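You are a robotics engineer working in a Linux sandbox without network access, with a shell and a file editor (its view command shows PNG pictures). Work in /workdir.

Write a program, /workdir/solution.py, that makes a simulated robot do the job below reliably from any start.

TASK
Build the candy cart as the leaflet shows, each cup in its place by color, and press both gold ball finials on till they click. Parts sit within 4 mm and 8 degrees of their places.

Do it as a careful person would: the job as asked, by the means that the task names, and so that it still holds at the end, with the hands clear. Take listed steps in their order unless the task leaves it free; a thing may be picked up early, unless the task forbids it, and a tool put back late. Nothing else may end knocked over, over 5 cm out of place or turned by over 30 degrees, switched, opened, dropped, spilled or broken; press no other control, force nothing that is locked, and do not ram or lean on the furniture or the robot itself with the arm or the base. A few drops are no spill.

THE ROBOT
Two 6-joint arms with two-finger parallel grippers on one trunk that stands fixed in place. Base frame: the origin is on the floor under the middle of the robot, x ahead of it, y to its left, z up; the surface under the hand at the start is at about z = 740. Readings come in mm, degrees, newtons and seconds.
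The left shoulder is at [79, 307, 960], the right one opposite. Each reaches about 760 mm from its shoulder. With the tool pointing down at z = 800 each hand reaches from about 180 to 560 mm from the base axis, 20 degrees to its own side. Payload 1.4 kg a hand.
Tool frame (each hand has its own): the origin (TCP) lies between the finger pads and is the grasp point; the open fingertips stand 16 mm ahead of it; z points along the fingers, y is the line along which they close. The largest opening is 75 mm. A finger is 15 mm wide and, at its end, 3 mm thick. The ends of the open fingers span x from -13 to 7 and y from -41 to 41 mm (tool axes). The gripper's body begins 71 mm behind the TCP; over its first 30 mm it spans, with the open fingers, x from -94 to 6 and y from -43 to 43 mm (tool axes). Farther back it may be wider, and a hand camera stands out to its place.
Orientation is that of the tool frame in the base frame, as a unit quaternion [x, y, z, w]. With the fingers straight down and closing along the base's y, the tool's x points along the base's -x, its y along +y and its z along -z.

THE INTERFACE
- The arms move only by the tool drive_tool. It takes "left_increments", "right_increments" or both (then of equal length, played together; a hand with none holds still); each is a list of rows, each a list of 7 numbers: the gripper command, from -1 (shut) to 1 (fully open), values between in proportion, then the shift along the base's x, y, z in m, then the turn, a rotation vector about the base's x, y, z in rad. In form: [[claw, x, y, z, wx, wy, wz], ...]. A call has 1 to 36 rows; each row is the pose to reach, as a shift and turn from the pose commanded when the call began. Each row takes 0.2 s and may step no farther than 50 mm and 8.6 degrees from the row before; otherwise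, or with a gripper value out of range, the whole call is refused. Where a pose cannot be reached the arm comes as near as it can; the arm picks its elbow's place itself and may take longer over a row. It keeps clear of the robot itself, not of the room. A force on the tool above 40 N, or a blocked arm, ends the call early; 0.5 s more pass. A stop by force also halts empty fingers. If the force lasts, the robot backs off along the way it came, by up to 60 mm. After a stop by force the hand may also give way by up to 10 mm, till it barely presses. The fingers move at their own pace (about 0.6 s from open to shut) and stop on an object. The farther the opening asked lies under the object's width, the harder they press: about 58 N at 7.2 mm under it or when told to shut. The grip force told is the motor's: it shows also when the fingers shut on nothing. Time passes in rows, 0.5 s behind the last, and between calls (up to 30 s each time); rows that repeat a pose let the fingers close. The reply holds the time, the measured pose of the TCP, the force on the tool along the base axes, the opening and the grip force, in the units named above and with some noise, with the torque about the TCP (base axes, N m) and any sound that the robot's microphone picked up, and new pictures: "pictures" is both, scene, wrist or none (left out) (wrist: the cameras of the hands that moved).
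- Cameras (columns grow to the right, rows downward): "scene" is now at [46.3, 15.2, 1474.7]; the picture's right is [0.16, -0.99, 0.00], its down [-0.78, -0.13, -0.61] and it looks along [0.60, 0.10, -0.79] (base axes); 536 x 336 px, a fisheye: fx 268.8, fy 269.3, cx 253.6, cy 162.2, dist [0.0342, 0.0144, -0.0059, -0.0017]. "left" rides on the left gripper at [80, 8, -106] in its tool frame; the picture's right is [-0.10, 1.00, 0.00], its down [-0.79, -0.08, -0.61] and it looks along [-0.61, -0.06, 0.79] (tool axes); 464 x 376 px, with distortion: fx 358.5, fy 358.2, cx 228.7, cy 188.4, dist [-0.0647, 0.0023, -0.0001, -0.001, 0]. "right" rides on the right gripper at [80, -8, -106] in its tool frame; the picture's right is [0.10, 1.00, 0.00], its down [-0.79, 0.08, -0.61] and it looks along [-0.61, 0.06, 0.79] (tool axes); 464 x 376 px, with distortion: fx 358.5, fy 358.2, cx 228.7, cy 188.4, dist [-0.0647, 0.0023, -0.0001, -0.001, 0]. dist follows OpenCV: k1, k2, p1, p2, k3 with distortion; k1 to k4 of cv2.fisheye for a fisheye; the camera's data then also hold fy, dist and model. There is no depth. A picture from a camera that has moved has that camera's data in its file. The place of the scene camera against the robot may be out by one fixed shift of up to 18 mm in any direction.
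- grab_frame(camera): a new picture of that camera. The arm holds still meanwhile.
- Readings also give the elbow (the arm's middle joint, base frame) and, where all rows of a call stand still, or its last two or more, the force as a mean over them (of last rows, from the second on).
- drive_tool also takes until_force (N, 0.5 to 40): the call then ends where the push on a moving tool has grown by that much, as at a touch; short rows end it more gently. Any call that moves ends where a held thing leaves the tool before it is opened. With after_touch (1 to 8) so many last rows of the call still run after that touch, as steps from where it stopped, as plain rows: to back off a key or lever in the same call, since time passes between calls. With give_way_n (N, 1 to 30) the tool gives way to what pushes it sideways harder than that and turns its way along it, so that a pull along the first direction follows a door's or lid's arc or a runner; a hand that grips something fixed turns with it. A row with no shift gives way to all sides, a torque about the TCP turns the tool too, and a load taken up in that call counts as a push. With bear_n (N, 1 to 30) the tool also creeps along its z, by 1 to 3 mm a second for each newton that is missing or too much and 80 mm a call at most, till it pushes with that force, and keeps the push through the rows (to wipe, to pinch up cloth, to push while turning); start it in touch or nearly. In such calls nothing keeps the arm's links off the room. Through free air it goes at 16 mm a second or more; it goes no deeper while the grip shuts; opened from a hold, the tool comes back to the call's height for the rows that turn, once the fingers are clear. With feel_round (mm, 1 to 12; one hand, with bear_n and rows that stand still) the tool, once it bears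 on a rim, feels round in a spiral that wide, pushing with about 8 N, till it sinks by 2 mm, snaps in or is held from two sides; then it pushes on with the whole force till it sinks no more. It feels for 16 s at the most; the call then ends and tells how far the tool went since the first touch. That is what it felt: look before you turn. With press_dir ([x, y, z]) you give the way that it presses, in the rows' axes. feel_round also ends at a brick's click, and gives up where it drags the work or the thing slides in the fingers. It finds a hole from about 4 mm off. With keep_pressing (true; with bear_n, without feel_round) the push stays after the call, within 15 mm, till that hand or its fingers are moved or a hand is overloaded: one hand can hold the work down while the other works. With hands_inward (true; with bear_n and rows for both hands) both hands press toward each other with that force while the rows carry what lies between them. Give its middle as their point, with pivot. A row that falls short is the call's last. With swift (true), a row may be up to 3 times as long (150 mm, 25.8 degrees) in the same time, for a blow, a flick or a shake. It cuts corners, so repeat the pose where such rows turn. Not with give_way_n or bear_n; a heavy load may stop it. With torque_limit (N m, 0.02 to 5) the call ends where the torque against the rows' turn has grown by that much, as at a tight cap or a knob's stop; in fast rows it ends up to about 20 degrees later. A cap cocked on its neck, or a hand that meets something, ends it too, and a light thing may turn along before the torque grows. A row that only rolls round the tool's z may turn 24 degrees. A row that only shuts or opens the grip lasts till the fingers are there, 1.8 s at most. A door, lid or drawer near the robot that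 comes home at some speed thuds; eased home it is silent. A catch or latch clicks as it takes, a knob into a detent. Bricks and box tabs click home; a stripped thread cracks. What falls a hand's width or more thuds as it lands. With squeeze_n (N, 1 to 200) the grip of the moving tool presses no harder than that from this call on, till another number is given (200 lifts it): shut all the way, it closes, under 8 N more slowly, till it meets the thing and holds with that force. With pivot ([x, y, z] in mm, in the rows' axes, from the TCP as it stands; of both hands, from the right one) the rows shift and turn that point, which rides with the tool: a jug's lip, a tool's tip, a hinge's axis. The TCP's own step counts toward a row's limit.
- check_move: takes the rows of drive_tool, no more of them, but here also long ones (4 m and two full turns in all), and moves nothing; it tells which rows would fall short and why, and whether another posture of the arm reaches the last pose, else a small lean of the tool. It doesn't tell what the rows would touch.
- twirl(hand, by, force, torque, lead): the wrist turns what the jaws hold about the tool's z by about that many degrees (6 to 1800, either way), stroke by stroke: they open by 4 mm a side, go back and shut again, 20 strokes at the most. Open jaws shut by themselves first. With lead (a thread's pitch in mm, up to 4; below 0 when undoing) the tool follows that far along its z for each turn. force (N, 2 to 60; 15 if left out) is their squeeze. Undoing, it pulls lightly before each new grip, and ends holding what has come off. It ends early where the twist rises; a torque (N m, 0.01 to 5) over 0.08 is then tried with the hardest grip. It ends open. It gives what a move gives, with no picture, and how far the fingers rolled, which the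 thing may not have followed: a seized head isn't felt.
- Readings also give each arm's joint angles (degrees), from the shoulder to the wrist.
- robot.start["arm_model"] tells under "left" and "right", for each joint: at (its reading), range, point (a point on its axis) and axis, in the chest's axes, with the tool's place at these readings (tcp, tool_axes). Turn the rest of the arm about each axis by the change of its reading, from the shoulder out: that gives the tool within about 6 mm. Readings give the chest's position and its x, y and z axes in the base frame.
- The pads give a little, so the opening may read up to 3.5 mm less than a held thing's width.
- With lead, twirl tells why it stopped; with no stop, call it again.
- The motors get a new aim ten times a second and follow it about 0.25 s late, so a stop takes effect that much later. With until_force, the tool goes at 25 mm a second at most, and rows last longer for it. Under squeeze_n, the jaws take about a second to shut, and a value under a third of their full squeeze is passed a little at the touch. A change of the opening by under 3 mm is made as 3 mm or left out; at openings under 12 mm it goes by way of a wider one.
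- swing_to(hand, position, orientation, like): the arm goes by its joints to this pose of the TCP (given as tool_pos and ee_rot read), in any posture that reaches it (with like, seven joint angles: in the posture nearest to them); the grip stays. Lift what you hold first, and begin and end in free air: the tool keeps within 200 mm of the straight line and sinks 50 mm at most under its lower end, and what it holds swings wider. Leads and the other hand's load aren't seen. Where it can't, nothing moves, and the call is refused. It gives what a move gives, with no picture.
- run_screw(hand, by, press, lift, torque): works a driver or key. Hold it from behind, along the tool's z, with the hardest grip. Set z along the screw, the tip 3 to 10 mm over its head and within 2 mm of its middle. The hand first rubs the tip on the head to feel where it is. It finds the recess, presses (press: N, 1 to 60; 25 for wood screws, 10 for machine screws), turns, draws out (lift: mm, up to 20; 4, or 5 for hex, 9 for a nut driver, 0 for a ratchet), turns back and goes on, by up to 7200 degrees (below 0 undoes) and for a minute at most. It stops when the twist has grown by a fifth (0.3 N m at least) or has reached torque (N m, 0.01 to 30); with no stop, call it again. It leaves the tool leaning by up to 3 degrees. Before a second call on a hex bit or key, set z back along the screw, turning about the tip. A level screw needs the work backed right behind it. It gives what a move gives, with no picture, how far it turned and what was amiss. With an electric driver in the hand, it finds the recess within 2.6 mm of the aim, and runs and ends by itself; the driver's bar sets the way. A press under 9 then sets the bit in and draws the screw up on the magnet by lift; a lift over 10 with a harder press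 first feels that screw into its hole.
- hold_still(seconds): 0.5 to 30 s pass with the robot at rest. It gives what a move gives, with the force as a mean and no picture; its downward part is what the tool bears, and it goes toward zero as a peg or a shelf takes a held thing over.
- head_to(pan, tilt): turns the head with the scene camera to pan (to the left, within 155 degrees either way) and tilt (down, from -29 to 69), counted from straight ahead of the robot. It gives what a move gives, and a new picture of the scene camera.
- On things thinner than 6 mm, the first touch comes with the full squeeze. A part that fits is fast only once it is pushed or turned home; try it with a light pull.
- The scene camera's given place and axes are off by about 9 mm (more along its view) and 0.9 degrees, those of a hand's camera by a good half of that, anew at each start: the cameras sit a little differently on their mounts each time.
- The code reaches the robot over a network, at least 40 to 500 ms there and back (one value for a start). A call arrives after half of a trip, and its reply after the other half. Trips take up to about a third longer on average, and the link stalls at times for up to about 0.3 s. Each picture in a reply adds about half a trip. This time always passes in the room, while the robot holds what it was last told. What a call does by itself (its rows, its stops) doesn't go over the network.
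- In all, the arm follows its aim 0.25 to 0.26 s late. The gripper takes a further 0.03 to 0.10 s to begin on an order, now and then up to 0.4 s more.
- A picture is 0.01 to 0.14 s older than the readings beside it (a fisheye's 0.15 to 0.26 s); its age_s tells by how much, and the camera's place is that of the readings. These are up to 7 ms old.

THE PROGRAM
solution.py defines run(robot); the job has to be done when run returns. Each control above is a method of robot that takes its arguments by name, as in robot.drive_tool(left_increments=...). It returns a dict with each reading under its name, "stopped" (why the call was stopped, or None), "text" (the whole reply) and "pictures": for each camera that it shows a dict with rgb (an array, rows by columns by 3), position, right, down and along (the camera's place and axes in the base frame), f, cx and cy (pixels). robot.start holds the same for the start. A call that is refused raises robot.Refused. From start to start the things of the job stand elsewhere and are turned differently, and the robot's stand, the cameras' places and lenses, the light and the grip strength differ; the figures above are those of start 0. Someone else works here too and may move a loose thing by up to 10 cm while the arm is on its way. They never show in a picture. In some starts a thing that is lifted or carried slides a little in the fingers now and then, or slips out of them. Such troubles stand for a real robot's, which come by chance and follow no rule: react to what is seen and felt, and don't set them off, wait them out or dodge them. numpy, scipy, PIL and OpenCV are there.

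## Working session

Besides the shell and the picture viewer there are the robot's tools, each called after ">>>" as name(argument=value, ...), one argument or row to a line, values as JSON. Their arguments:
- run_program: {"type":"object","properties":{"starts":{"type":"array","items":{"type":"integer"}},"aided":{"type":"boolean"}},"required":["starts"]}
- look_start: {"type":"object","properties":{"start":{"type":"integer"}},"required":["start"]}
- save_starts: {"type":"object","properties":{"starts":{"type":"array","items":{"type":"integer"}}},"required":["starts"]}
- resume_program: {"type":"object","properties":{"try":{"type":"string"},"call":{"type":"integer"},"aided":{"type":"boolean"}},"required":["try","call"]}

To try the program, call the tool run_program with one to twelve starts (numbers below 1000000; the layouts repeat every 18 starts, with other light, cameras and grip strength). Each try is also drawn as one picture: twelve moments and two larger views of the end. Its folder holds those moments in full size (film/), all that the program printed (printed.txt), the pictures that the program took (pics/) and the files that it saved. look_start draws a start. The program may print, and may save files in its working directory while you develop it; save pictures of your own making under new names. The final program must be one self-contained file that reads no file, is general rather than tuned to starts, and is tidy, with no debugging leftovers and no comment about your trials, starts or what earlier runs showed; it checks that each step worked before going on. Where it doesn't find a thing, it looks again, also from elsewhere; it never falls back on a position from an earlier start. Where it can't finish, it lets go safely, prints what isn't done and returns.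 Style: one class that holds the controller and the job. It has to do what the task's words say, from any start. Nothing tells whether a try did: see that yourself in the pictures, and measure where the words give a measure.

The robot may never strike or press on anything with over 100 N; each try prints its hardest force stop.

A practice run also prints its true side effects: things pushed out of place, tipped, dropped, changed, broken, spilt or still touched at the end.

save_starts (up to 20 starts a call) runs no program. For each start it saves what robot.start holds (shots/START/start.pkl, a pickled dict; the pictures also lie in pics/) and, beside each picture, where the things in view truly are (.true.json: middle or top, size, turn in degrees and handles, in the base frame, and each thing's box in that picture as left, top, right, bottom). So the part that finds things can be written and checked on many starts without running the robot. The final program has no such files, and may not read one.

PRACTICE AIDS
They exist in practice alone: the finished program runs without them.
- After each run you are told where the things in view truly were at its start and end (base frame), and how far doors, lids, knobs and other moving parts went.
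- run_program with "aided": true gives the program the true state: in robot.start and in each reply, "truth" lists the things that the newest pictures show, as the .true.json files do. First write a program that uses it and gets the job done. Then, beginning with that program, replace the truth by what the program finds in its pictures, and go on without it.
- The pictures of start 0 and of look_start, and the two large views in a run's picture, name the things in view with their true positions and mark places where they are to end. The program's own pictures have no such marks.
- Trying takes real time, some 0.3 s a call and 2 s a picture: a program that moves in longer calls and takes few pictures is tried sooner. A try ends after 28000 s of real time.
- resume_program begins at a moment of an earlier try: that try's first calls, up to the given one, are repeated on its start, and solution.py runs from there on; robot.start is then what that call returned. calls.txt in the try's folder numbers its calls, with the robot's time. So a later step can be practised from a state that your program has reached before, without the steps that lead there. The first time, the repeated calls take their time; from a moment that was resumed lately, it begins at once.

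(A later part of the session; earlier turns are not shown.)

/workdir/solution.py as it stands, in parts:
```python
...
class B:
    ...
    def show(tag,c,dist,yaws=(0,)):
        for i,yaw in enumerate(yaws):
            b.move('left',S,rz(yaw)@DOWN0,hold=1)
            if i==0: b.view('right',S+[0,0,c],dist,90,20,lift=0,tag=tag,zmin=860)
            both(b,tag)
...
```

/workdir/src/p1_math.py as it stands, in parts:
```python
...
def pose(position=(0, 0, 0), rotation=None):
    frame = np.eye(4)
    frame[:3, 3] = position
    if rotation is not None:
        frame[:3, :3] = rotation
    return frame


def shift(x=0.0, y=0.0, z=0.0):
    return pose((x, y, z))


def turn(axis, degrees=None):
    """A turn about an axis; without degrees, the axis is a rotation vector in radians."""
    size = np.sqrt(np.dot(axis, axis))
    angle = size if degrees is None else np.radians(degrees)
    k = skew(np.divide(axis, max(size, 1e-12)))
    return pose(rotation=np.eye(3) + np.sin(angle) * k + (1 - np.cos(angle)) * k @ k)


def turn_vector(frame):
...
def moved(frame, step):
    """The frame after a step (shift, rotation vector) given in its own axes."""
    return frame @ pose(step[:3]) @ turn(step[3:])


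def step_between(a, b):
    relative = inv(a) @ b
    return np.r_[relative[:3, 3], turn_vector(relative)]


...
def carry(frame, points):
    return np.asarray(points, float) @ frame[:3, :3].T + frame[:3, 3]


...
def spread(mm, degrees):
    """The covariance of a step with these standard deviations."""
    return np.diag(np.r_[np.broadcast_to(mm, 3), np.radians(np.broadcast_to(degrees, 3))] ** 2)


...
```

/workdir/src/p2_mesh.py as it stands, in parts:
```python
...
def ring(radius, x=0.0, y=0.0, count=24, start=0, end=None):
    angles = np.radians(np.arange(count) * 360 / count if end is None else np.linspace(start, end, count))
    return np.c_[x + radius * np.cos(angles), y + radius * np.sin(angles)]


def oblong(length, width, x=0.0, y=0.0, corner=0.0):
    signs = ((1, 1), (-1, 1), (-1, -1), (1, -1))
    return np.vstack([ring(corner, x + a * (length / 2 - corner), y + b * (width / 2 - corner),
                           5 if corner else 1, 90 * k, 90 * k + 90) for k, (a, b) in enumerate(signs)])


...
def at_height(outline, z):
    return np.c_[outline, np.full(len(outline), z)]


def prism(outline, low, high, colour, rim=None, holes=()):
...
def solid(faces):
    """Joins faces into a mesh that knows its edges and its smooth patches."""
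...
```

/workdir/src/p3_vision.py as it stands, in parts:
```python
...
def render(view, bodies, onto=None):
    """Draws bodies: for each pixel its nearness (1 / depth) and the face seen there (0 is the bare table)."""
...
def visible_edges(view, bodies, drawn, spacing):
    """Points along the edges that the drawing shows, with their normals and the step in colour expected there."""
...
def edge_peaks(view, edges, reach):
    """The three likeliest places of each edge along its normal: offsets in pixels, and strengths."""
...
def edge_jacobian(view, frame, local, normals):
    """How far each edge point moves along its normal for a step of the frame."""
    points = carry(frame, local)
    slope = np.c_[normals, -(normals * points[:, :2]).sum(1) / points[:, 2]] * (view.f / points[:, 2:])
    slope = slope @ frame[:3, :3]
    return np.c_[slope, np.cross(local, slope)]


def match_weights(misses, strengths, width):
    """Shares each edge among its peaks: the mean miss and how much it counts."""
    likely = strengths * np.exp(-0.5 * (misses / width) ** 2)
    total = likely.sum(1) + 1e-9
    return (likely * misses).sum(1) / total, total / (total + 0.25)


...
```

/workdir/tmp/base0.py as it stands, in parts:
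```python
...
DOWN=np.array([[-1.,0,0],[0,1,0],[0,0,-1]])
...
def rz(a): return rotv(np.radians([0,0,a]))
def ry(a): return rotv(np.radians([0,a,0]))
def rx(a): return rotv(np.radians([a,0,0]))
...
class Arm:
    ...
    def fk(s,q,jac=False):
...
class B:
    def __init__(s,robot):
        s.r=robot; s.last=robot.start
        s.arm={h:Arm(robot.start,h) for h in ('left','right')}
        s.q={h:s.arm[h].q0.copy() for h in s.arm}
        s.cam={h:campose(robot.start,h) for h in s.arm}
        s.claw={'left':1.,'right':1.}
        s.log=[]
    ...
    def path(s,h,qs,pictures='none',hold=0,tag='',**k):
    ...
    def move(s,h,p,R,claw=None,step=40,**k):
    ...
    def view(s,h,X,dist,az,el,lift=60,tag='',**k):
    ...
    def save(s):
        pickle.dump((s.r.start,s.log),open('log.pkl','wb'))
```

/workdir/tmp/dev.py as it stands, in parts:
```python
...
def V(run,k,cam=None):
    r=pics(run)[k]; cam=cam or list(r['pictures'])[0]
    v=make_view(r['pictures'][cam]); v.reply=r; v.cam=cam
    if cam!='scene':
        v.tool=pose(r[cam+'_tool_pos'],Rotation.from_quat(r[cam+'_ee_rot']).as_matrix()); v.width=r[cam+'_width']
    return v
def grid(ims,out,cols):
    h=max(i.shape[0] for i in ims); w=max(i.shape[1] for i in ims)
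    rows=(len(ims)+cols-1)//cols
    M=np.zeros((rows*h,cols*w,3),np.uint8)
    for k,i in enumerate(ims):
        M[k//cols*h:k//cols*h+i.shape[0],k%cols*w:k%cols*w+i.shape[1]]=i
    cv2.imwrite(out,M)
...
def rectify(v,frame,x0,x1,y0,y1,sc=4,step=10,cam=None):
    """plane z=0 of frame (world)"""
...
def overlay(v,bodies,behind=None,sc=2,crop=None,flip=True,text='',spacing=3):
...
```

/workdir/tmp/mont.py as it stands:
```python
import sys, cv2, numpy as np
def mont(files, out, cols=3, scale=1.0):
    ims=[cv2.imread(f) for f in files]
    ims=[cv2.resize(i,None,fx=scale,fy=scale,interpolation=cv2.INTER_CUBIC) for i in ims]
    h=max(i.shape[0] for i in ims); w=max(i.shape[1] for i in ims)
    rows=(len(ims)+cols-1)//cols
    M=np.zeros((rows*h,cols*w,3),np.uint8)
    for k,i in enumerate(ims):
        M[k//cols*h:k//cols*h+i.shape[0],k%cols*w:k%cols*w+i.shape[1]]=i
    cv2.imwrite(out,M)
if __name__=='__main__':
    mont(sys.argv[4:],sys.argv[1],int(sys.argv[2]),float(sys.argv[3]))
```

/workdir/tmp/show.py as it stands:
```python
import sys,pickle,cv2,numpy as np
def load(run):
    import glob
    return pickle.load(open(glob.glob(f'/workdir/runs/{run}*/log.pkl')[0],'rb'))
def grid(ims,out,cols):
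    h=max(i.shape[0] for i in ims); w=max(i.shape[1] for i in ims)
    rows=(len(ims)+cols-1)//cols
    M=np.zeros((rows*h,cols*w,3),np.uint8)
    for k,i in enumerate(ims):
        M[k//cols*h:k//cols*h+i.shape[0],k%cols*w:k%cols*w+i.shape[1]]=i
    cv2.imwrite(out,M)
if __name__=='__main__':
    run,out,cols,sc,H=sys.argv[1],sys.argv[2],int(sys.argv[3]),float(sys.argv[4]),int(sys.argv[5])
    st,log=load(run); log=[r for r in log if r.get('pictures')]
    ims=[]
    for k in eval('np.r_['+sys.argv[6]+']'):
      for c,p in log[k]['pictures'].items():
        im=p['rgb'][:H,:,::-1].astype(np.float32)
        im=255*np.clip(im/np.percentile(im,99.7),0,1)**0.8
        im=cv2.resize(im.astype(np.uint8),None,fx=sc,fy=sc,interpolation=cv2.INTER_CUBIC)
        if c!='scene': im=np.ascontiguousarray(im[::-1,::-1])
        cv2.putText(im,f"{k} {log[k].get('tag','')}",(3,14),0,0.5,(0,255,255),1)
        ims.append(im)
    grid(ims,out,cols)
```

View /workdir/tmp/a.png

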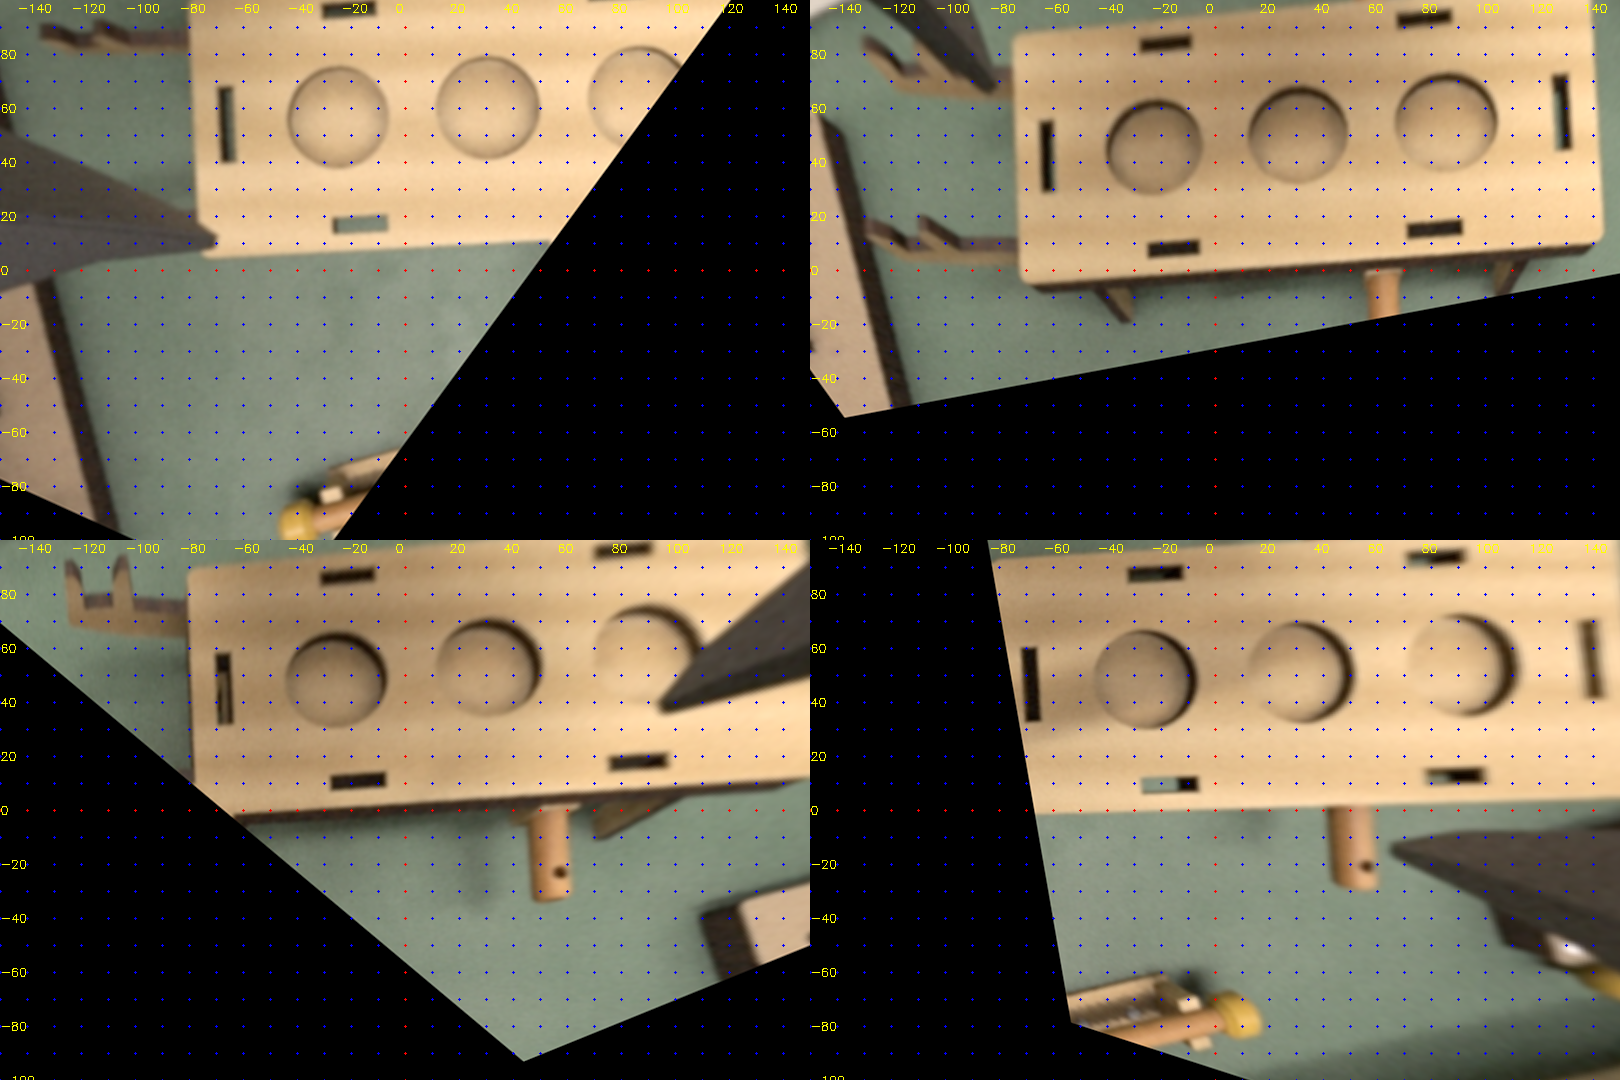

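```bash
cd /workdir; cat >> tmp/dev.py <<'E'
def darkmask(v,thr=0.30):
    """hide fingers: big dark component touching the bottom"""
    g=cv2.GaussianBlur(v.image,(0,0),1.5); lum=g.mean(2); sat=(g.max(2)-g.min(2))
    m=((lum<thr*np.percentile(lum,90)+12)&(sat<0.2*lum+4)).astype(np.uint8)
    m=cv2.morphologyEx(m,cv2.MORPH_OPEN,np.ones((7,7))); m[-50:]=1; m[:120]=0
    n,l=cv2.connectedComponents(m); m=(l==l[-1,200]).astype(np.uint8)
    v.valid=v.valid&~(cv2.dilate(m,np.ones((9,9)))>0)
    return v
def refine(build,P,free,obs,iters=5,sig=3.0,verbose=True):
    """obs: list of dict(view, frame(cam), behind, cov). build(P)->mesh or list of meshes"""
    P=dict(P); P0=dict(P)
    for it in range(iters):
        ms=build(P); ms=ms if isinstance(ms,list) else [ms]
        D=[]
        for k in free:
            Q=dict(P); Q[k]+=0.02; m2=build(Q); m2=m2 if isinstance(m2,list) else [m2]
            assert all(len(a.points)==len(b.points) for a,b in zip(ms,m2)),k
            D.append([(b.points-a.points)/0.02 for a,b in zip(ms,m2)])
        n=len(free); H=np.eye(n)/sig**2; g=np.array([P0[k]-P[k] for k in free])/sig**2; back=[]; sc=[]
        for o in obs:
            v=o['view']; mi=o.get('mesh',0); m=ms[mi]; o.setdefault('guess',o['frame']); S=inv(o.get('cov',spread(20,6)))
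            r=fit(v,[(m,np.eye(4))],o['frame'],o.get('cov',spread(20,6)),o.get('behind')); o['frame']=r.frame; sc.append(r.score)
            b=[(m,o['frame'])]; e=visible_edges(v,b,render(v,b,o.get('behind')),2.0)
            if len(e.spots)<8: back.append(None); continue
            pl,stg=edge_peaks(v,e,4); miss,w=match_weights(pl,stg,2.0 if it<iters-2 else 1.0)
            Jp=edge_jacobian(v,o['frame'],carry(inv(o['frame']),e.spots),e.normals)
            en=m.ends[e.edges]
            Jd=np.array([((d[mi][en[:,0]]*(1-e.part[:,None])+d[mi][en[:,1]]*e.part[:,None])*Jp[:,:3]).sum(1) for d in D]).T
            A=(Jp.T*w)@Jp+S; Bm=(Jp.T*w)@Jd; a=(Jp.T*w)@miss+S@step_between(o['frame'],o['guess'])
            H+=(Jd.T*w)@Jd-Bm.T@inv(A)@Bm; g+=(Jd.T*w)@miss-Bm.T@inv(A)@a; back.append((A,Bm,a))
        d=np.linalg.solve(H,g)
        for k,x in zip(free,d): P[k]+=x
        for o,bk in zip(obs,back):
            if bk: o['frame']=moved(o['frame'],np.linalg.solve(bk[0],bk[2]-bk[1]@d))
    if verbose:
        print('scores',np.round(sc,2)); print(' '.join(f'{k}={P[k]:.2f}({s:.2f})' for k,s in zip(free,np.sqrt(np.diag(inv(H))))))
    return P
WOOD=(215,175,120); BURNT=(60,45,40); DOWEL=(215,150,95); GOLD=(215,170,60); WHITE=(215,210,205); PINK=(215,115,150); MDF=(175,145,115)
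UPX=turn(X,90)   # outline (x,z), thickness along -y
UPY=turn(Z,90)@turn(X,90)  # outline (y,z), thickness along x
E
cd tmp; cat > m_deck.py <<'E'
from dev import *
def top(P):
    p=SimpleNamespace(**P)
    cups=[ring(p.cr,k*p.cx) for k in (-1,0,1)]
    slots=[oblong(p.rl,p.rw,a*p.rx,b*p.ry) for a in (-1,1) for b in (-1,1)]+[oblong(p.uw,p.ul,a*p.ux) for a in (-1,1)]
    f=prism(oblong(p.L,p.W,corner=p.c),-p.t,0,WOOD,BURNT,cups+slots)
    for c in cups: f.append(([at_height(c,-p.cd)],WOOD))
    return f
P=dict(L=214,W=90,c=4,t=12,cr=18,cx=55,cd=6,rl=20,rw=6,rx=50,ry=38,uw=6,ul=27,ux=96)
if __name__=='__main__':
    obs=[]; m=solid(top(P))
    for k in list(range(12,18))+[20,21,22,24,25,27]:
        v=darkmask(V('004',k)); D=(pose((369,17,804))@turn(Z,-103) if k<17 else pose((314,24,804))@turn(Z,-100))@shift(23)
        t=time.time(); r=fit(v,[(m,np.eye(4))],inv(v.frame)@D,spread(15,4),search=40); print(k,r.score,r.count,time.time()-t,(v.frame@r.frame)[:3,3])
        obs.append(dict(view=v,frame=r.frame))
    P=refine(lambda P:solid(top(P)),P,[k for k in P if k!='cx'],obs)
    m=solid(top(P))
    grid([overlay(o['view'],[(m,o['frame'])],sc=1.15)[-300:] for o in obs],'a.png',3)
    pickle.dump([o['frame'] for o in obs],open('deckposes.pkl','wb'))
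E
python3 m_deck.py
```

```text
12 0.3096899334694755 429 0.08482742309570312 [362.93 -18.44 809.5 ]
13 0.24266593786427396 708 0.07471776008605957 [361.51 -16.18 803.29]
14 0.19806967781606472 668 0.07320928573608398 [360.56  -8.72 789.4 ]
15 0.2764491275565896 664 0.07765889167785645 [353.54  -9.66 812.59]
16 0.4393073192091018 517 0.0999765396118164 [357.95  -7.   815.12]
17 0.11247306072393519 540 0.08067059516906738 [297.64  -4.11 805.35]
20 0.3783092098311277 457 0.073028564453125 [311.76  -5.35 820.56]
21 0.4710516591989077 518 0.07900261878967285 [320.68   1.22 820.34]
22 0.46821724105024565 882 0.08399438858032227 [296.75   0.97 808.93]
24 0.4900463674126174 245 0.0719294548034668 [298.49  -4.98 808.03]
25 0.23398634229520404 403 0.07045769691467285 [307.74   2.8  804.74]
27 0.15730594633195089 648 0.08042407035827637 [312.05   0.22 803.73]
scores [0.78 0.83 0.81 0.76 0.82 0.12 0.45 0.66 0.81 0.64 0.27 0.18]
L=218.49(0.17) W=98.10(0.10) c=4.88(0.23) t=11.68(0.06) cr=18.91(0.02) cd=5.67(0.05) rl=20.41(0.11) rw=5.89(0.06) rx=48.94(0.06) ry=39.65(0.05) uw=5.81(0.08) ul=28.57(0.15) ux=96.69(0.08)
```

View /workdir/tmp/a.png

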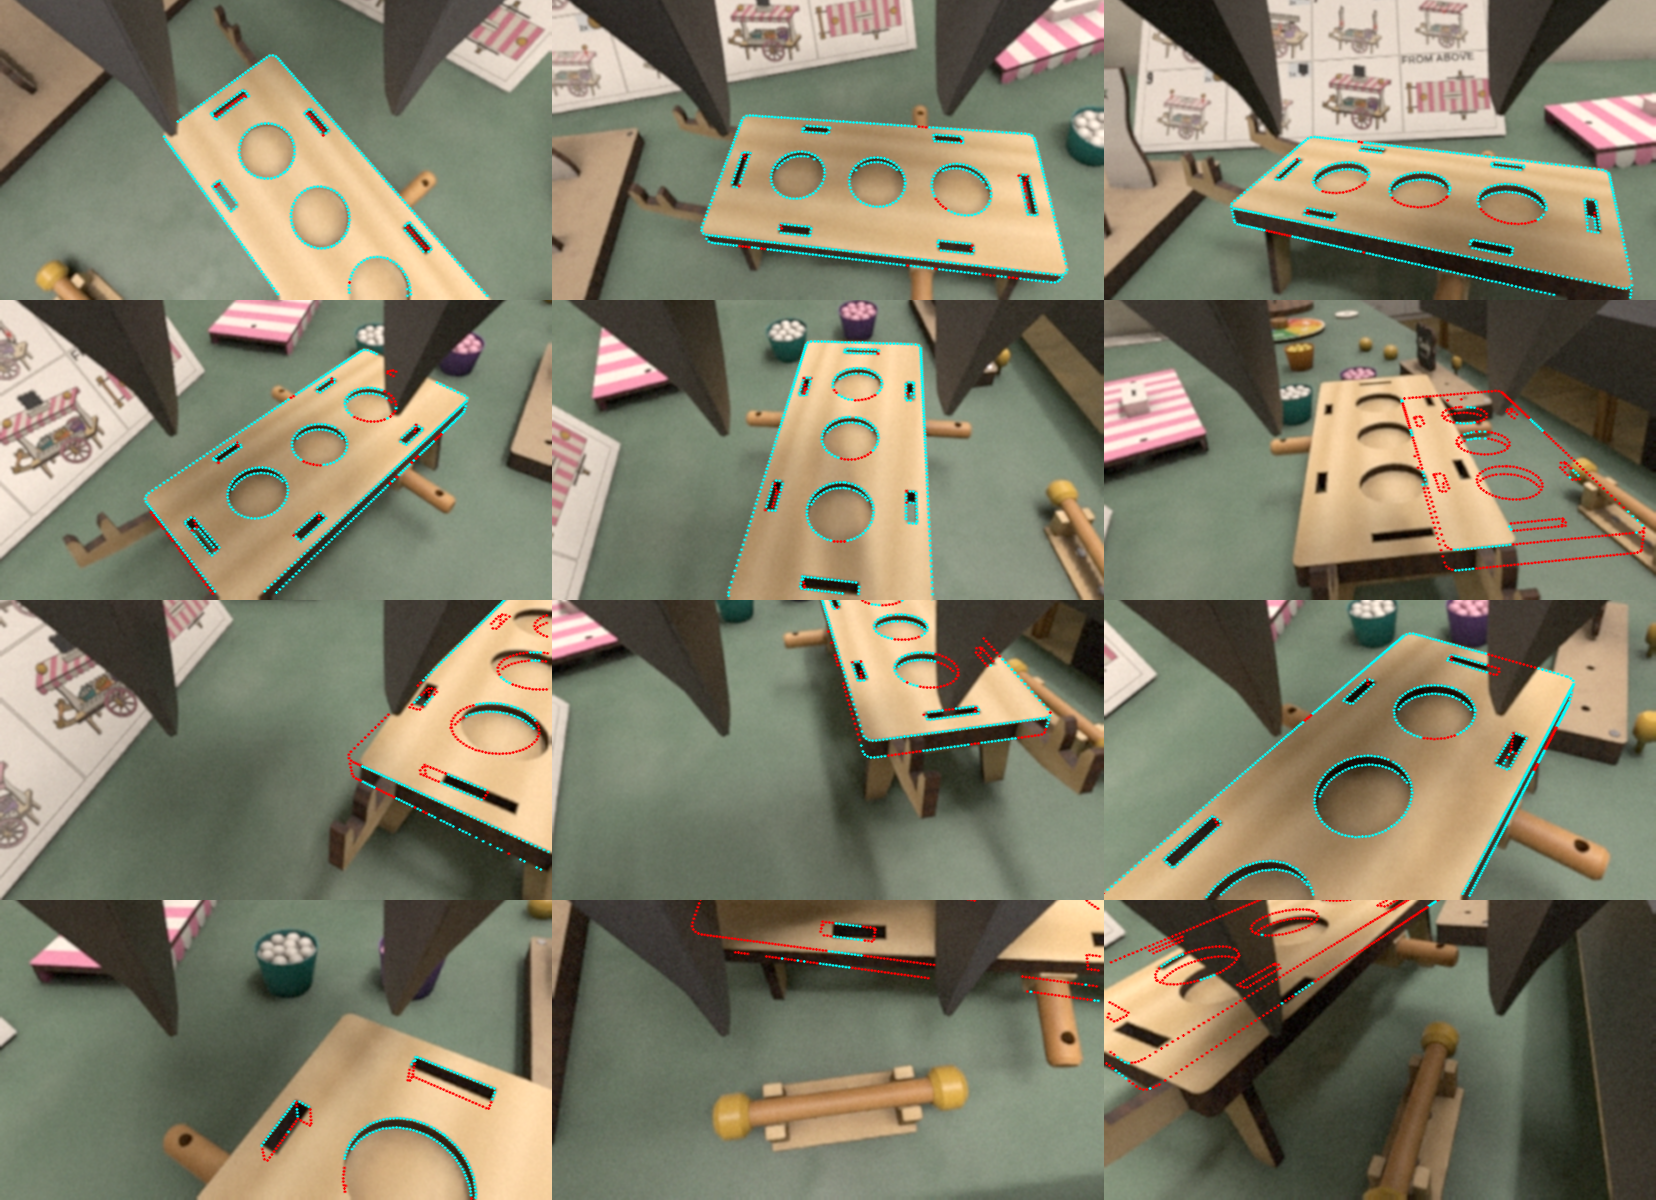

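```bash
cd /workdir/tmp; cat > t.py <<'E'
from m_deck import *
P.update(L=218.5,W=98.1,c=4.9,t=11.7,cr=18.9,cd=5.7,rl=20.4,rw=5.9,rx=48.94,ry=39.65,uw=5.8,ul=28.6,ux=96.7)
m=solid(top(P)); F={}
def get(run,k,D,cam=None):
    v=darkmask(V(run,k,cam)); best=None
    for a in (-3,0,3):
        r=fit(v,[(m,np.eye(4))],inv(v.frame)@D@turn(Z,a),spread(15,4),search=40)
        r=fit(v,[(m,np.eye(4))],r.frame,spread(15,4),search=4)
        if best is None or r.score>best.score: best=r
    print(run,k,round(best.score,2),best.count,(v.frame@best.frame)[:3,3],np.degrees(turn_vector(v.frame@best.frame@inv(D))))
    F[run,k]=best.frame
    return v,best.frame
A=pose((369,17,806))@turn(Z,-103)@shift(20); B=pose((314,24,806))@turn(Z,-100)@shift(20); C=pose((500,157,806))@turn(Z,-90)@shift(20)
o={}
for k in (12,13,14,15,16,17): o[k]=get('004',k,A)
for k in (19,20,21,22,23,24,25,27): o[k]=get('004',k,B)
for k in (2,11,14,15,27,30,31): o[100+k]=get('006',k,C,'left')
for k in (1,3,5,6): o[200+k]=get('005',k,C)
pickle.dump(F,open('deckposes.pkl','wb'))
ims=[rectify(o[14][0],shift(0,-39)@UPX,-165,-55,-70,35,4.5,cam=o[14][1]),
rectify(o[15][0],shift(0,33)@UPX,-165,-55,-70,35,4.5,cam=o[15][1]),
rectify(o[19][0],shift(0,33)@UPX,-165,-55,-70,35,4.5,cam=o[19][1]),
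rectify(o[21][0],shift(-80,0)@UPY,-55,55,-75,30,4.5,cam=o[21][1]),
rectify(o[111][0],shift(-80,0)@UPY,-55,55,-75,30,4.5,cam=o[111][1]),
rectify(o[22][0],shift(0,0,-20),-20,90,-100,5,4.5,cam=o[22][1]),
]
grid(ims,'a.png',3)
E
python3 t.py
```

```text
004 12 0.78 460 [367.56 -15.9  808.87] [-2.96  2.49  6.27]
004 13 0.83 719 [360.06 -15.07 800.52] [-3.77  2.14  5.57]
004 14 0.81 719 [360.88  -9.8  794.68] [-5.08  2.5   4.55]
004 15 0.76 631 [361.19 -16.16 803.43] [-4.18  2.76  4.88]
004 16 0.82 526 [358.88 -14.94 805.33] [-3.41  2.88  5.2 ]
004 17 0.78 566 [363.42 -13.96 813.26] [-2.91  3.43  4.8 ]
004 19 0.79 221 [319.9  -15.56 815.21] [-5.4   1.21  3.96]
004 20 0.66 498 [315.68 -14.54 813.47] [-4.26  2.24  4.77]
004 21 0.66 526 [314.16 -11.52 813.16] [-3.22  2.64  5.31]
004 22 0.81 844 [301.31  -4.88 800.19] [-3.56  3.56  4.42]
004 23 0.67 58 [301.26 -13.28 805.5 ] [-3.17  3.35  4.07]
004 24 0.64 241 [296.92  -6.26 801.45] [-3.73  3.59  4.46]
004 25 0.66 388 [315.02   2.49 805.32] [-2.61 -0.68  6.54]
004 27 0.69 712 [306.93   0.77 799.82] [-3.33  4.16  4.24]
006 2 0.84 384 [497.92 143.65 788.86] [1.06 4.62 1.11]
006 11 0.78 366 [489.72 125.08 792.6 ] [-2.07  4.73  1.11]
006 14 0.82 448 [495.85 143.01 789.82] [0.93 4.61 0.99]
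006 15 0.75 383 [498.12 143.42 789.11] [1.16 4.4  1.13]
006 27 0.4 19 [487.41 128.75 812.34] [ 0.03  1.4  -2.26]
006 30 0.81 452 [496.36 143.16 789.77] [1.07 4.52 1.12]
006 31 0.77 367 [497.73 143.43 788.98] [1.1  4.54 1.11]
005 1 0.71 88 [508.81 113.32 806.72] [-3.11  3.45  0.63]
005 3 0.75 278 [498.03 109.56 814.81] [-3.3   3.52  0.28]
005 5 0.79 90 [495.93 129.52 803.68] [-0.81 -0.04 -0.81]
005 6 0.75 213 [505.51 126.34 797.04] [-1.26  0.2  -1.36]
```

View /workdir/tmp/a.png

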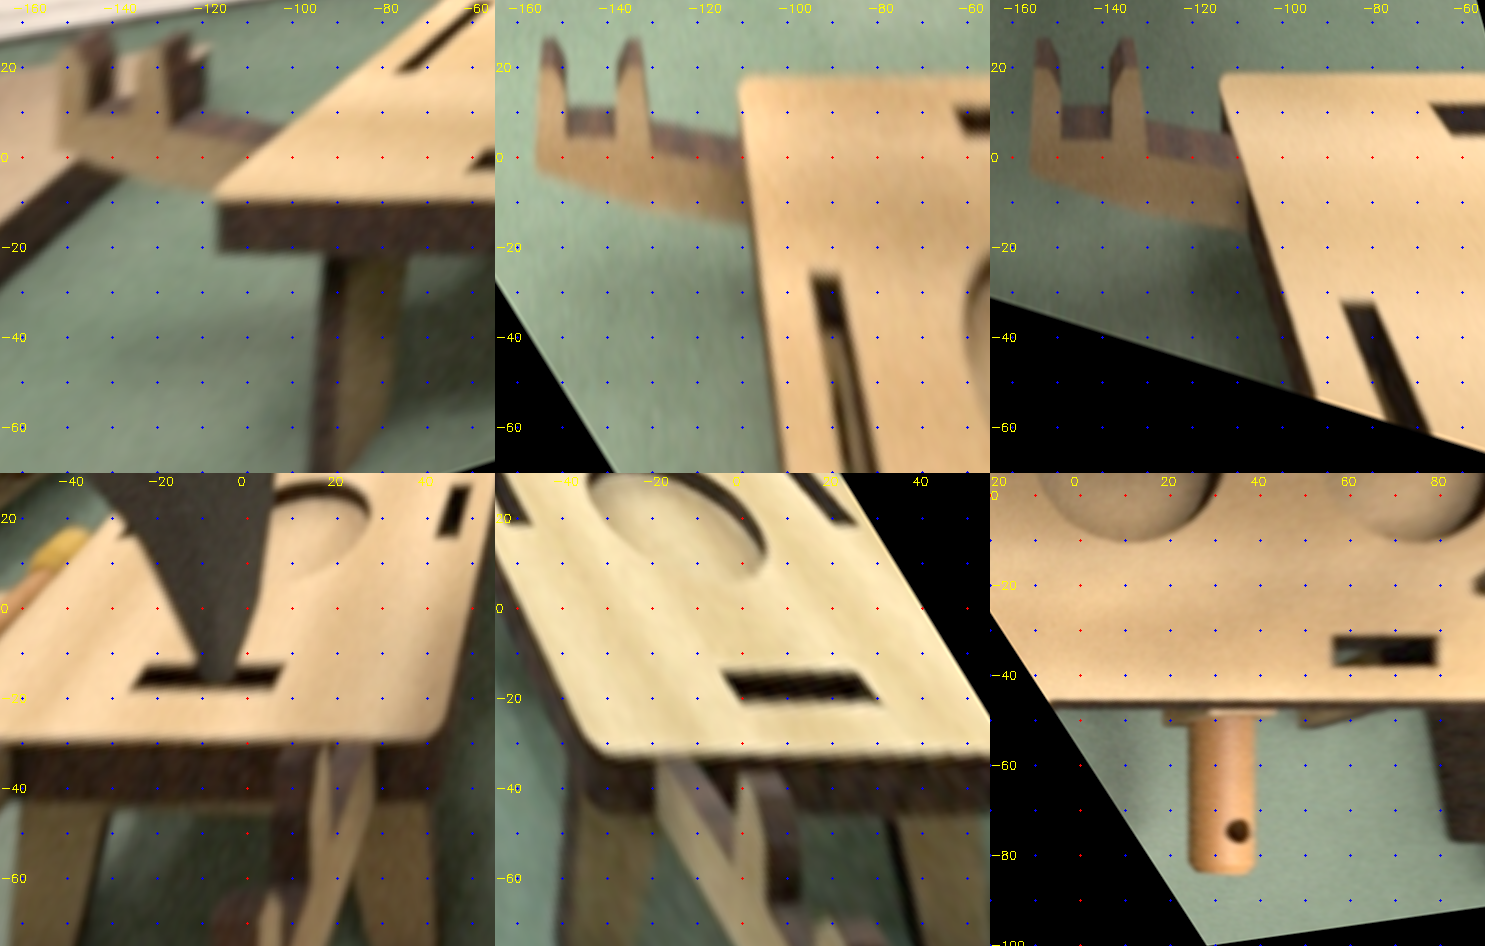

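```bash
cd /workdir; cat tmp/base0.py > solution.py; cat >> solution.py <<'E'
def servo(b,h,p,R,n=3,**k):
    p=np.array(p,float); c=p.copy()
    b.move(h,c,R,hold=1,**k)
    for i in range(n):
        e=p-np.array(b.last[h+'_tool_pos'])
        if np.linalg.norm(e)<1: break
        c=c+0.8*e; b.move(h,c,R,hold=1)
def run(robot):
    b=B(robot)
    b.move('right',[300,-300,1000],ry(-15)@DOWN)
    b.move('left',[300,300,1000],ry(-15)@DOWN)
    for az,el,d,X in ((0,25,250,[470,190,780]),(-10,25,250,[470,100,780]),(-35,30,230,[460,105,785]),(-20,35,190,[465,265,810])):
        b.view('left',X,d,az,el,tag='deck',zmin=835,up=10)
    for az,el,d,X in ((-90,25,200,[325,170,761]),(-40,35,180,[325,170,761]),(-30,60,180,[325,170,761]),(-50,25,165,[366,125,755]),(-30,45,160,[366,125,755])):
        b.view('left',X,d,az,el,tag='handle/pin',zmin=785,up=10)
    for name,P,drop,z in (('wheel',[345,353,826],[400,590],835),('rail',[405,405,778],[480,600],780),('upright',[530,360,850],[400,690],850)):
        P=np.array(P,float); R=rz(-80)@DOWN
        b.move('left',P*[1,1,0]+[0,0,920],R,claw=-0.1)
        R=rz(-90)@DOWN
        servo(b,'left',P+[0,0,40],R)
        servo(b,'left',P,R,step=10)
        c0=b.arm['left'].fk(b.q['left'])[0]
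        b.move('left',c0,R,claw=-1,hold=3)
        b.move('left',c0+[0,0,30],R,step=10)
        b.move('left',c0*[1,1,0]+[0,0,905],R)
        b.move('left',[400,330,960],R)
        R=rz(-10)@rx(25)@ry(-10)@DOWN
        b.move('left',[400,330,1010],R)
        b.move('left',drop+[1000],ry(-10)@R)
        b.move('left',drop+[z],R)
        b.move('left',drop+[z],R,claw=0.5,hold=4)
        b.move('left',drop+[930],R,claw=1)
        r=robot.grab_frame(camera='scene')
        if name=='upright': r=robot.head_to(pan=50,tilt=55)
    r=robot.grab_frame(camera='scene')
    b.move('left',[250,600,950],rz(30)@DOWN)
    r=robot.grab_frame(camera='scene')
    for t in r['truth']:
        if any(k in t['name'] for k in ('pink cart','rail','upright')) and t['centre'][2]<762:
            print(t)
            for az,el,d in ((30,85,210),(60,65,200),(10,60,200)):
                b.view('left',t['centre'],d,az,el,tag=t['name'],zmin=785,up=10)
    b.move('left',[250,500,1000],DOWN)
    for az,el,d,X in ((40,20,230,[500,95,780]),(60,25,230,[500,70,780]),(90,25,240,[500,60,780])):
        b.view('right',X,d,az,el,tag='deck',zmin=835,up=10)
    for az,el,d,X in ((30,22,165,[381,-216,757]),(-10,20,165,[308,-360,751]),(20,25,165,[394,-353,757])):
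        b.view('right',X,d,az,el,tag='small',zmin=780,up=6)
    b.save()
E
```

```text
(no output)
```

>>> run_program(
  starts=[4],
  aided=true,
)

```text
start 4: the program ran to its end; ended at 121 s after 70 calls; force stops 0; side effects: none; picture: runs/007_start4/film.png
truly, at the start (base frame, mm): plywood cart deck middle [500.0, 157.0, 784.0], turned -90.0 degrees; pink cart wheel middle [345.0, 457.0, 791.0], turned -90.0 degrees; gold axle pin middle [598.0, -44.0, 754.0], turned 90.0 degrees; white scalloped rail middle [405.0, 405.0, 765.0], turned -90.0 degrees; white cart upright middle [530.0, 450.0, 817.0], turned -90.0 degrees; pink cart wheel middle [345.0, 353.0, 791.0], turned -90.0 degrees; gold axle pin middle [366.0, 125.0, 754.0], turned -94.0 degrees; white scalloped rail middle [465.0, 405.0, 765.0], turned -90.0 degrees; white cart upright middle [530.0, 360.0, 817.0], turned -90.0 degrees; teal candy cup middle [381.0, -216.0, 757.0], turned 129.0 degrees; orange candy cup middle [394.0, -353.0, 757.0], turned -144.0 degrees; purple candy cup middle [473.0, -27.0, 757.0], turned 33.0 degrees; striped canopy middle [525.0, -199.0, 759.0], turned -92.0 degrees; candy chalkboard middle [335.0, -137.0, 784.0], turned -90.0 degrees; cart handle middle [325.0, 170.0, 761.0], turned 0.0 degrees; gold ball finial middle [292.0, -238.0, 751.0], turned -135.0 degrees
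truly, at the end (base frame, mm): 
no view right [500, 95, 780] 230 40 20
no view right [381, -216, 757] 165 30 22
no view right [308, -360, 751] 165 -10 20
```

```bash
cd /workdir; python3 - <<'E'
import sys; sys.path.insert(0,'tmp')
from show import *
st,log=load('007'); n=len([r for r in log if r.get('pictures')]); print(n)
import os; os.system(f'python3 tmp/show.py 007 tmp/a.png 4 0.9 250 0:{n}')
E
```

```text
12
```

View /workdir/tmp/a.png

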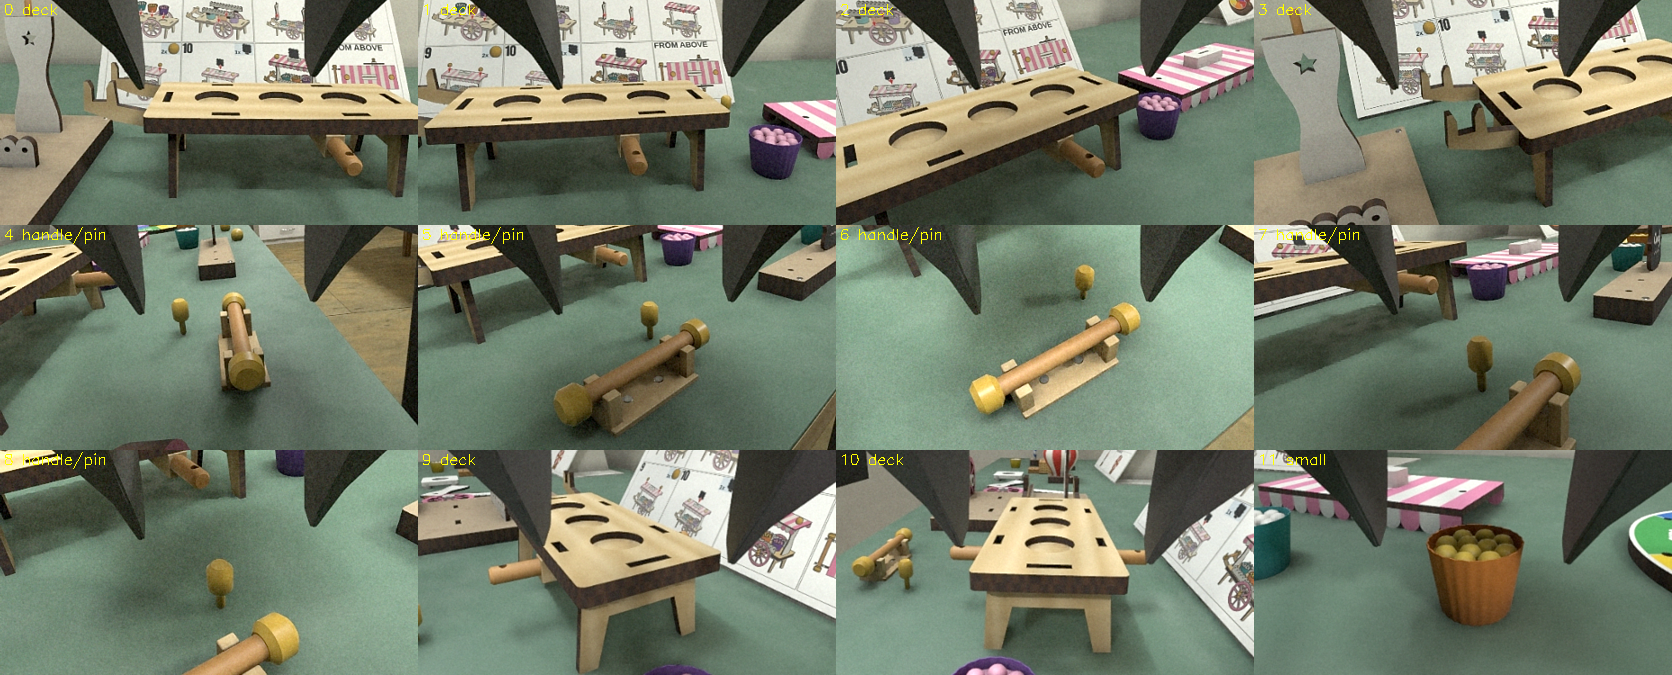

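```bash
cd /workdir; tail -12 runs/007*/calls.txt; ls runs/007*/pics/*scene.png; python3 tmp/mont.py tmp/a.png 1 2 $(ls runs/007*/pics/*scene.png | tail -1)
```

```text
59 100.8 s drive_tool
60 102.7 s drive_tool
61 103.9 s drive_tool
62 103.9 s grab_frame
63 105.5 s head_to
64 105.6 s grab_frame
65 107.6 s drive_tool
66 107.7 s grab_frame
67 109.1 s drive_tool
68 113.5 s drive_tool
69 116.5 s drive_tool
70 120.7 s drive_tool
runs/007_start4/pics/000_scene.png
runs/007_start4/pics/037_scene.png
runs/007_start4/pics/058_scene.png
runs/007_start4/pics/079_scene.png
runs/007_start4/pics/080_scene.png
runs/007_start4/pics/081_scene.png
runs/007_start4/pics/083_scene.png
```

View /workdir/tmp/a.png

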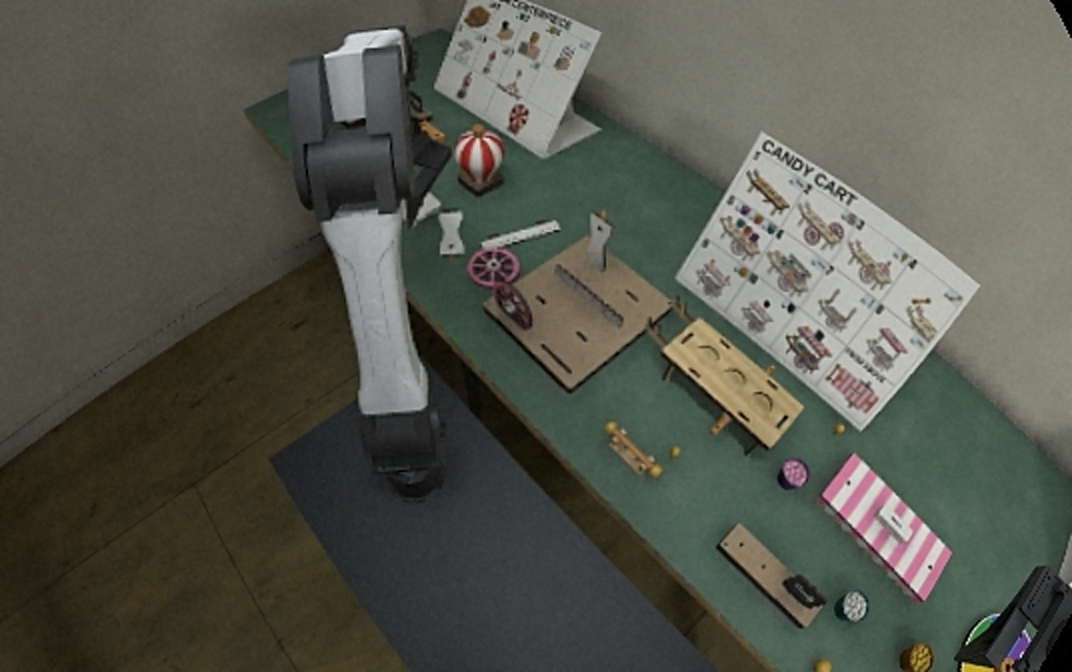

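```bash
cd /workdir; cat tmp/base0.py | sed 's/s.cam={h:campose(robot.start,h) for h in s.arm}/s.cam={h:campose(st0,h) for h in s.arm}/; s/s.arm={h:Arm(robot.start,h) for h in (.left.,.right.)}/st0=pickle.load(open("\/workdir\/shots\/4\/start.pkl","rb")); s.arm={h:Arm(st0,h) for h in ("left","right")}/; s/s.q={h:s.arm\[h\].q0.copy() for h in s.arm}/s.q={h:np.array(robot.start[h+"_joint angles"])[J] for h in s.arm}/' > solution.py; cat >> solution.py <<'E'
def servo(b,h,p,R,n=3,**k):
    p=np.array(p,float); c=p.copy()
    b.move(h,c,R,hold=1,**k)
    for i in range(n):
        e=p-np.array(b.last[h+'_tool_pos'])
        if np.linalg.norm(e)<1: break
        c=c+0.8*e; b.move(h,c,R,hold=1)
    return c
def run(robot):
    b=B(robot)
    for X in ([385,585,745],[485,610,745],[385,700,745]):
        for az,el,d in ((30,85,220),(70,70,210),(10,60,200)):
            b.view('left',X,d,az,el,tag='flat',zmin=785,up=10,lift=40)
    b.move('left',[250,500,1000],DOWN)
    b.move('left',[300,300,1000],ry(-15)@DOWN)
    h='right'
    for name,P,R,S,R2,c,d in (('board',[335,-137,800],rz(90)@DOWN,[380,-90,900],rz(10)@DOWN,[0,0,-30],230),
        ('ball',[292,-238,757],DOWN,[380,-90,900],rx(70)@DOWN,[0,0,0],215),
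        ('canopy',[525,-199,779],ry(-10)@DOWN,[400,-110,950],rx(70)@DOWN,[0,30,0],330)):
        P=np.array(P,float)
        b.move(h,P*[1,1,0]+[0,0,900],R,claw=1 if name=='canopy' else 0.3)
        servo(b,h,P+[0,0,40],R)
        c0=servo(b,h,P,R,step=10)
        b.move(h,c0,R,pictures='wrist',tag=name)
        b.move(h,c0,R,claw=-1,hold=3,pictures='wrist',tag=name)
        print(name,b.last[h+'_width'],b.last[h+'_tool_pos'])
        b.move(h,c0+[0,0,30],R,step=10)
        b.move(h,c0*[1,1,0]+[0,0,900],R,pictures='wrist',tag=name)
        b.move(h,S,R2)
        for az,el in ((-90,25),(-75,35)):
            b.view('left',np.array(S)+c,d,az,el,tag=name,zmin=830,up=8,lift=0)
        b.move('left',[300,300,1000],ry(-15)@DOWN)
        b.move(h,c0*[1,1,0]+[0,0,900],R)
        if name=='board':
            b.move(h,[440,-300,900],R); b.move(h,[440,-300,810],rx(25)@DOWN); b.move(h,[440,-300,810],rx(25)@DOWN,claw=0.5,hold=4); b.move(h,[440,-300,900],DOWN,claw=1)
            b.view(h,[440,-290,745],200,0,80,tag=name,zmin=800,lift=0); b.view(h,[440,-290,745],190,30,60,tag=name,zmin=800,lift=0)
        else:
            b.move(h,c0,R); b.move(h,c0,R,claw=1,hold=3); b.move(h,c0+[0,0,100],R)
    b.save()
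E
```

```text
(no output)
```

>>> resume_program(
  try="007_start4",
  call=66,
  aided=true,
)

```text
start 4: the program ran to its end; ended at 255 s after 75 calls; force stops 0; side effects: none; picture: runs/008_start4/film.png
truly, at the start (base frame, mm): plywood cart deck middle [500.0, 157.0, 784.0], turned -90.0 degrees; pink cart wheel middle [345.0, 457.0, 791.0], turned -90.0 degrees; gold axle pin middle [598.0, -44.0, 754.0], turned 90.0 degrees; white scalloped rail middle [405.0, 405.0, 765.0], turned -90.0 degrees; white cart upright middle [530.0, 450.0, 817.0], turned -90.0 degrees; pink cart wheel middle [345.0, 353.0, 791.0], turned -90.0 degrees; gold axle pin middle [366.0, 125.0, 754.0], turned -94.0 degrees; white scalloped rail middle [465.0, 405.0, 765.0], turned -90.0 degrees; white cart upright middle [530.0, 360.0, 817.0], turned -90.0 degrees; teal candy cup middle [381.0, -216.0, 757.0], turned 129.0 degrees; orange candy cup middle [394.0, -353.0, 757.0], turned -144.0 degrees; purple candy cup middle [473.0, -27.0, 757.0], turned 33.0 degrees; striped canopy middle [525.0, -199.0, 759.0], turned -92.0 degrees; candy chalkboard middle [335.0, -137.0, 784.0], turned -90.0 degrees; cart handle middle [325.0, 170.0, 761.0], turned 0.0 degrees; gold ball finial middle [292.0, -238.0, 751.0], turned -135.0 degrees
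truly, at the end (base frame, mm): 
board 3.1 [336.8, -136.9, 799.2]
ball 21.7 [290.5, -238.4, 756.2]
canopy 64.2 [525.7, -197.8, 780.8]
STOP canopy stopped in row 3 (right hand): the held thing left the tool; the commanded pose is now the measured one
```

```bash
cd /workdir; python3 - <<'E'
import sys; sys.path.insert(0,'tmp')
from show import *
st,log=load('008'); n=len([r for r in log if r.get('pictures')]); print(n)
import os; os.system(f'python3 tmp/show.py 008 tmp/a.png 4 0.9 250 0:{n}')
E
```

```text
26
```

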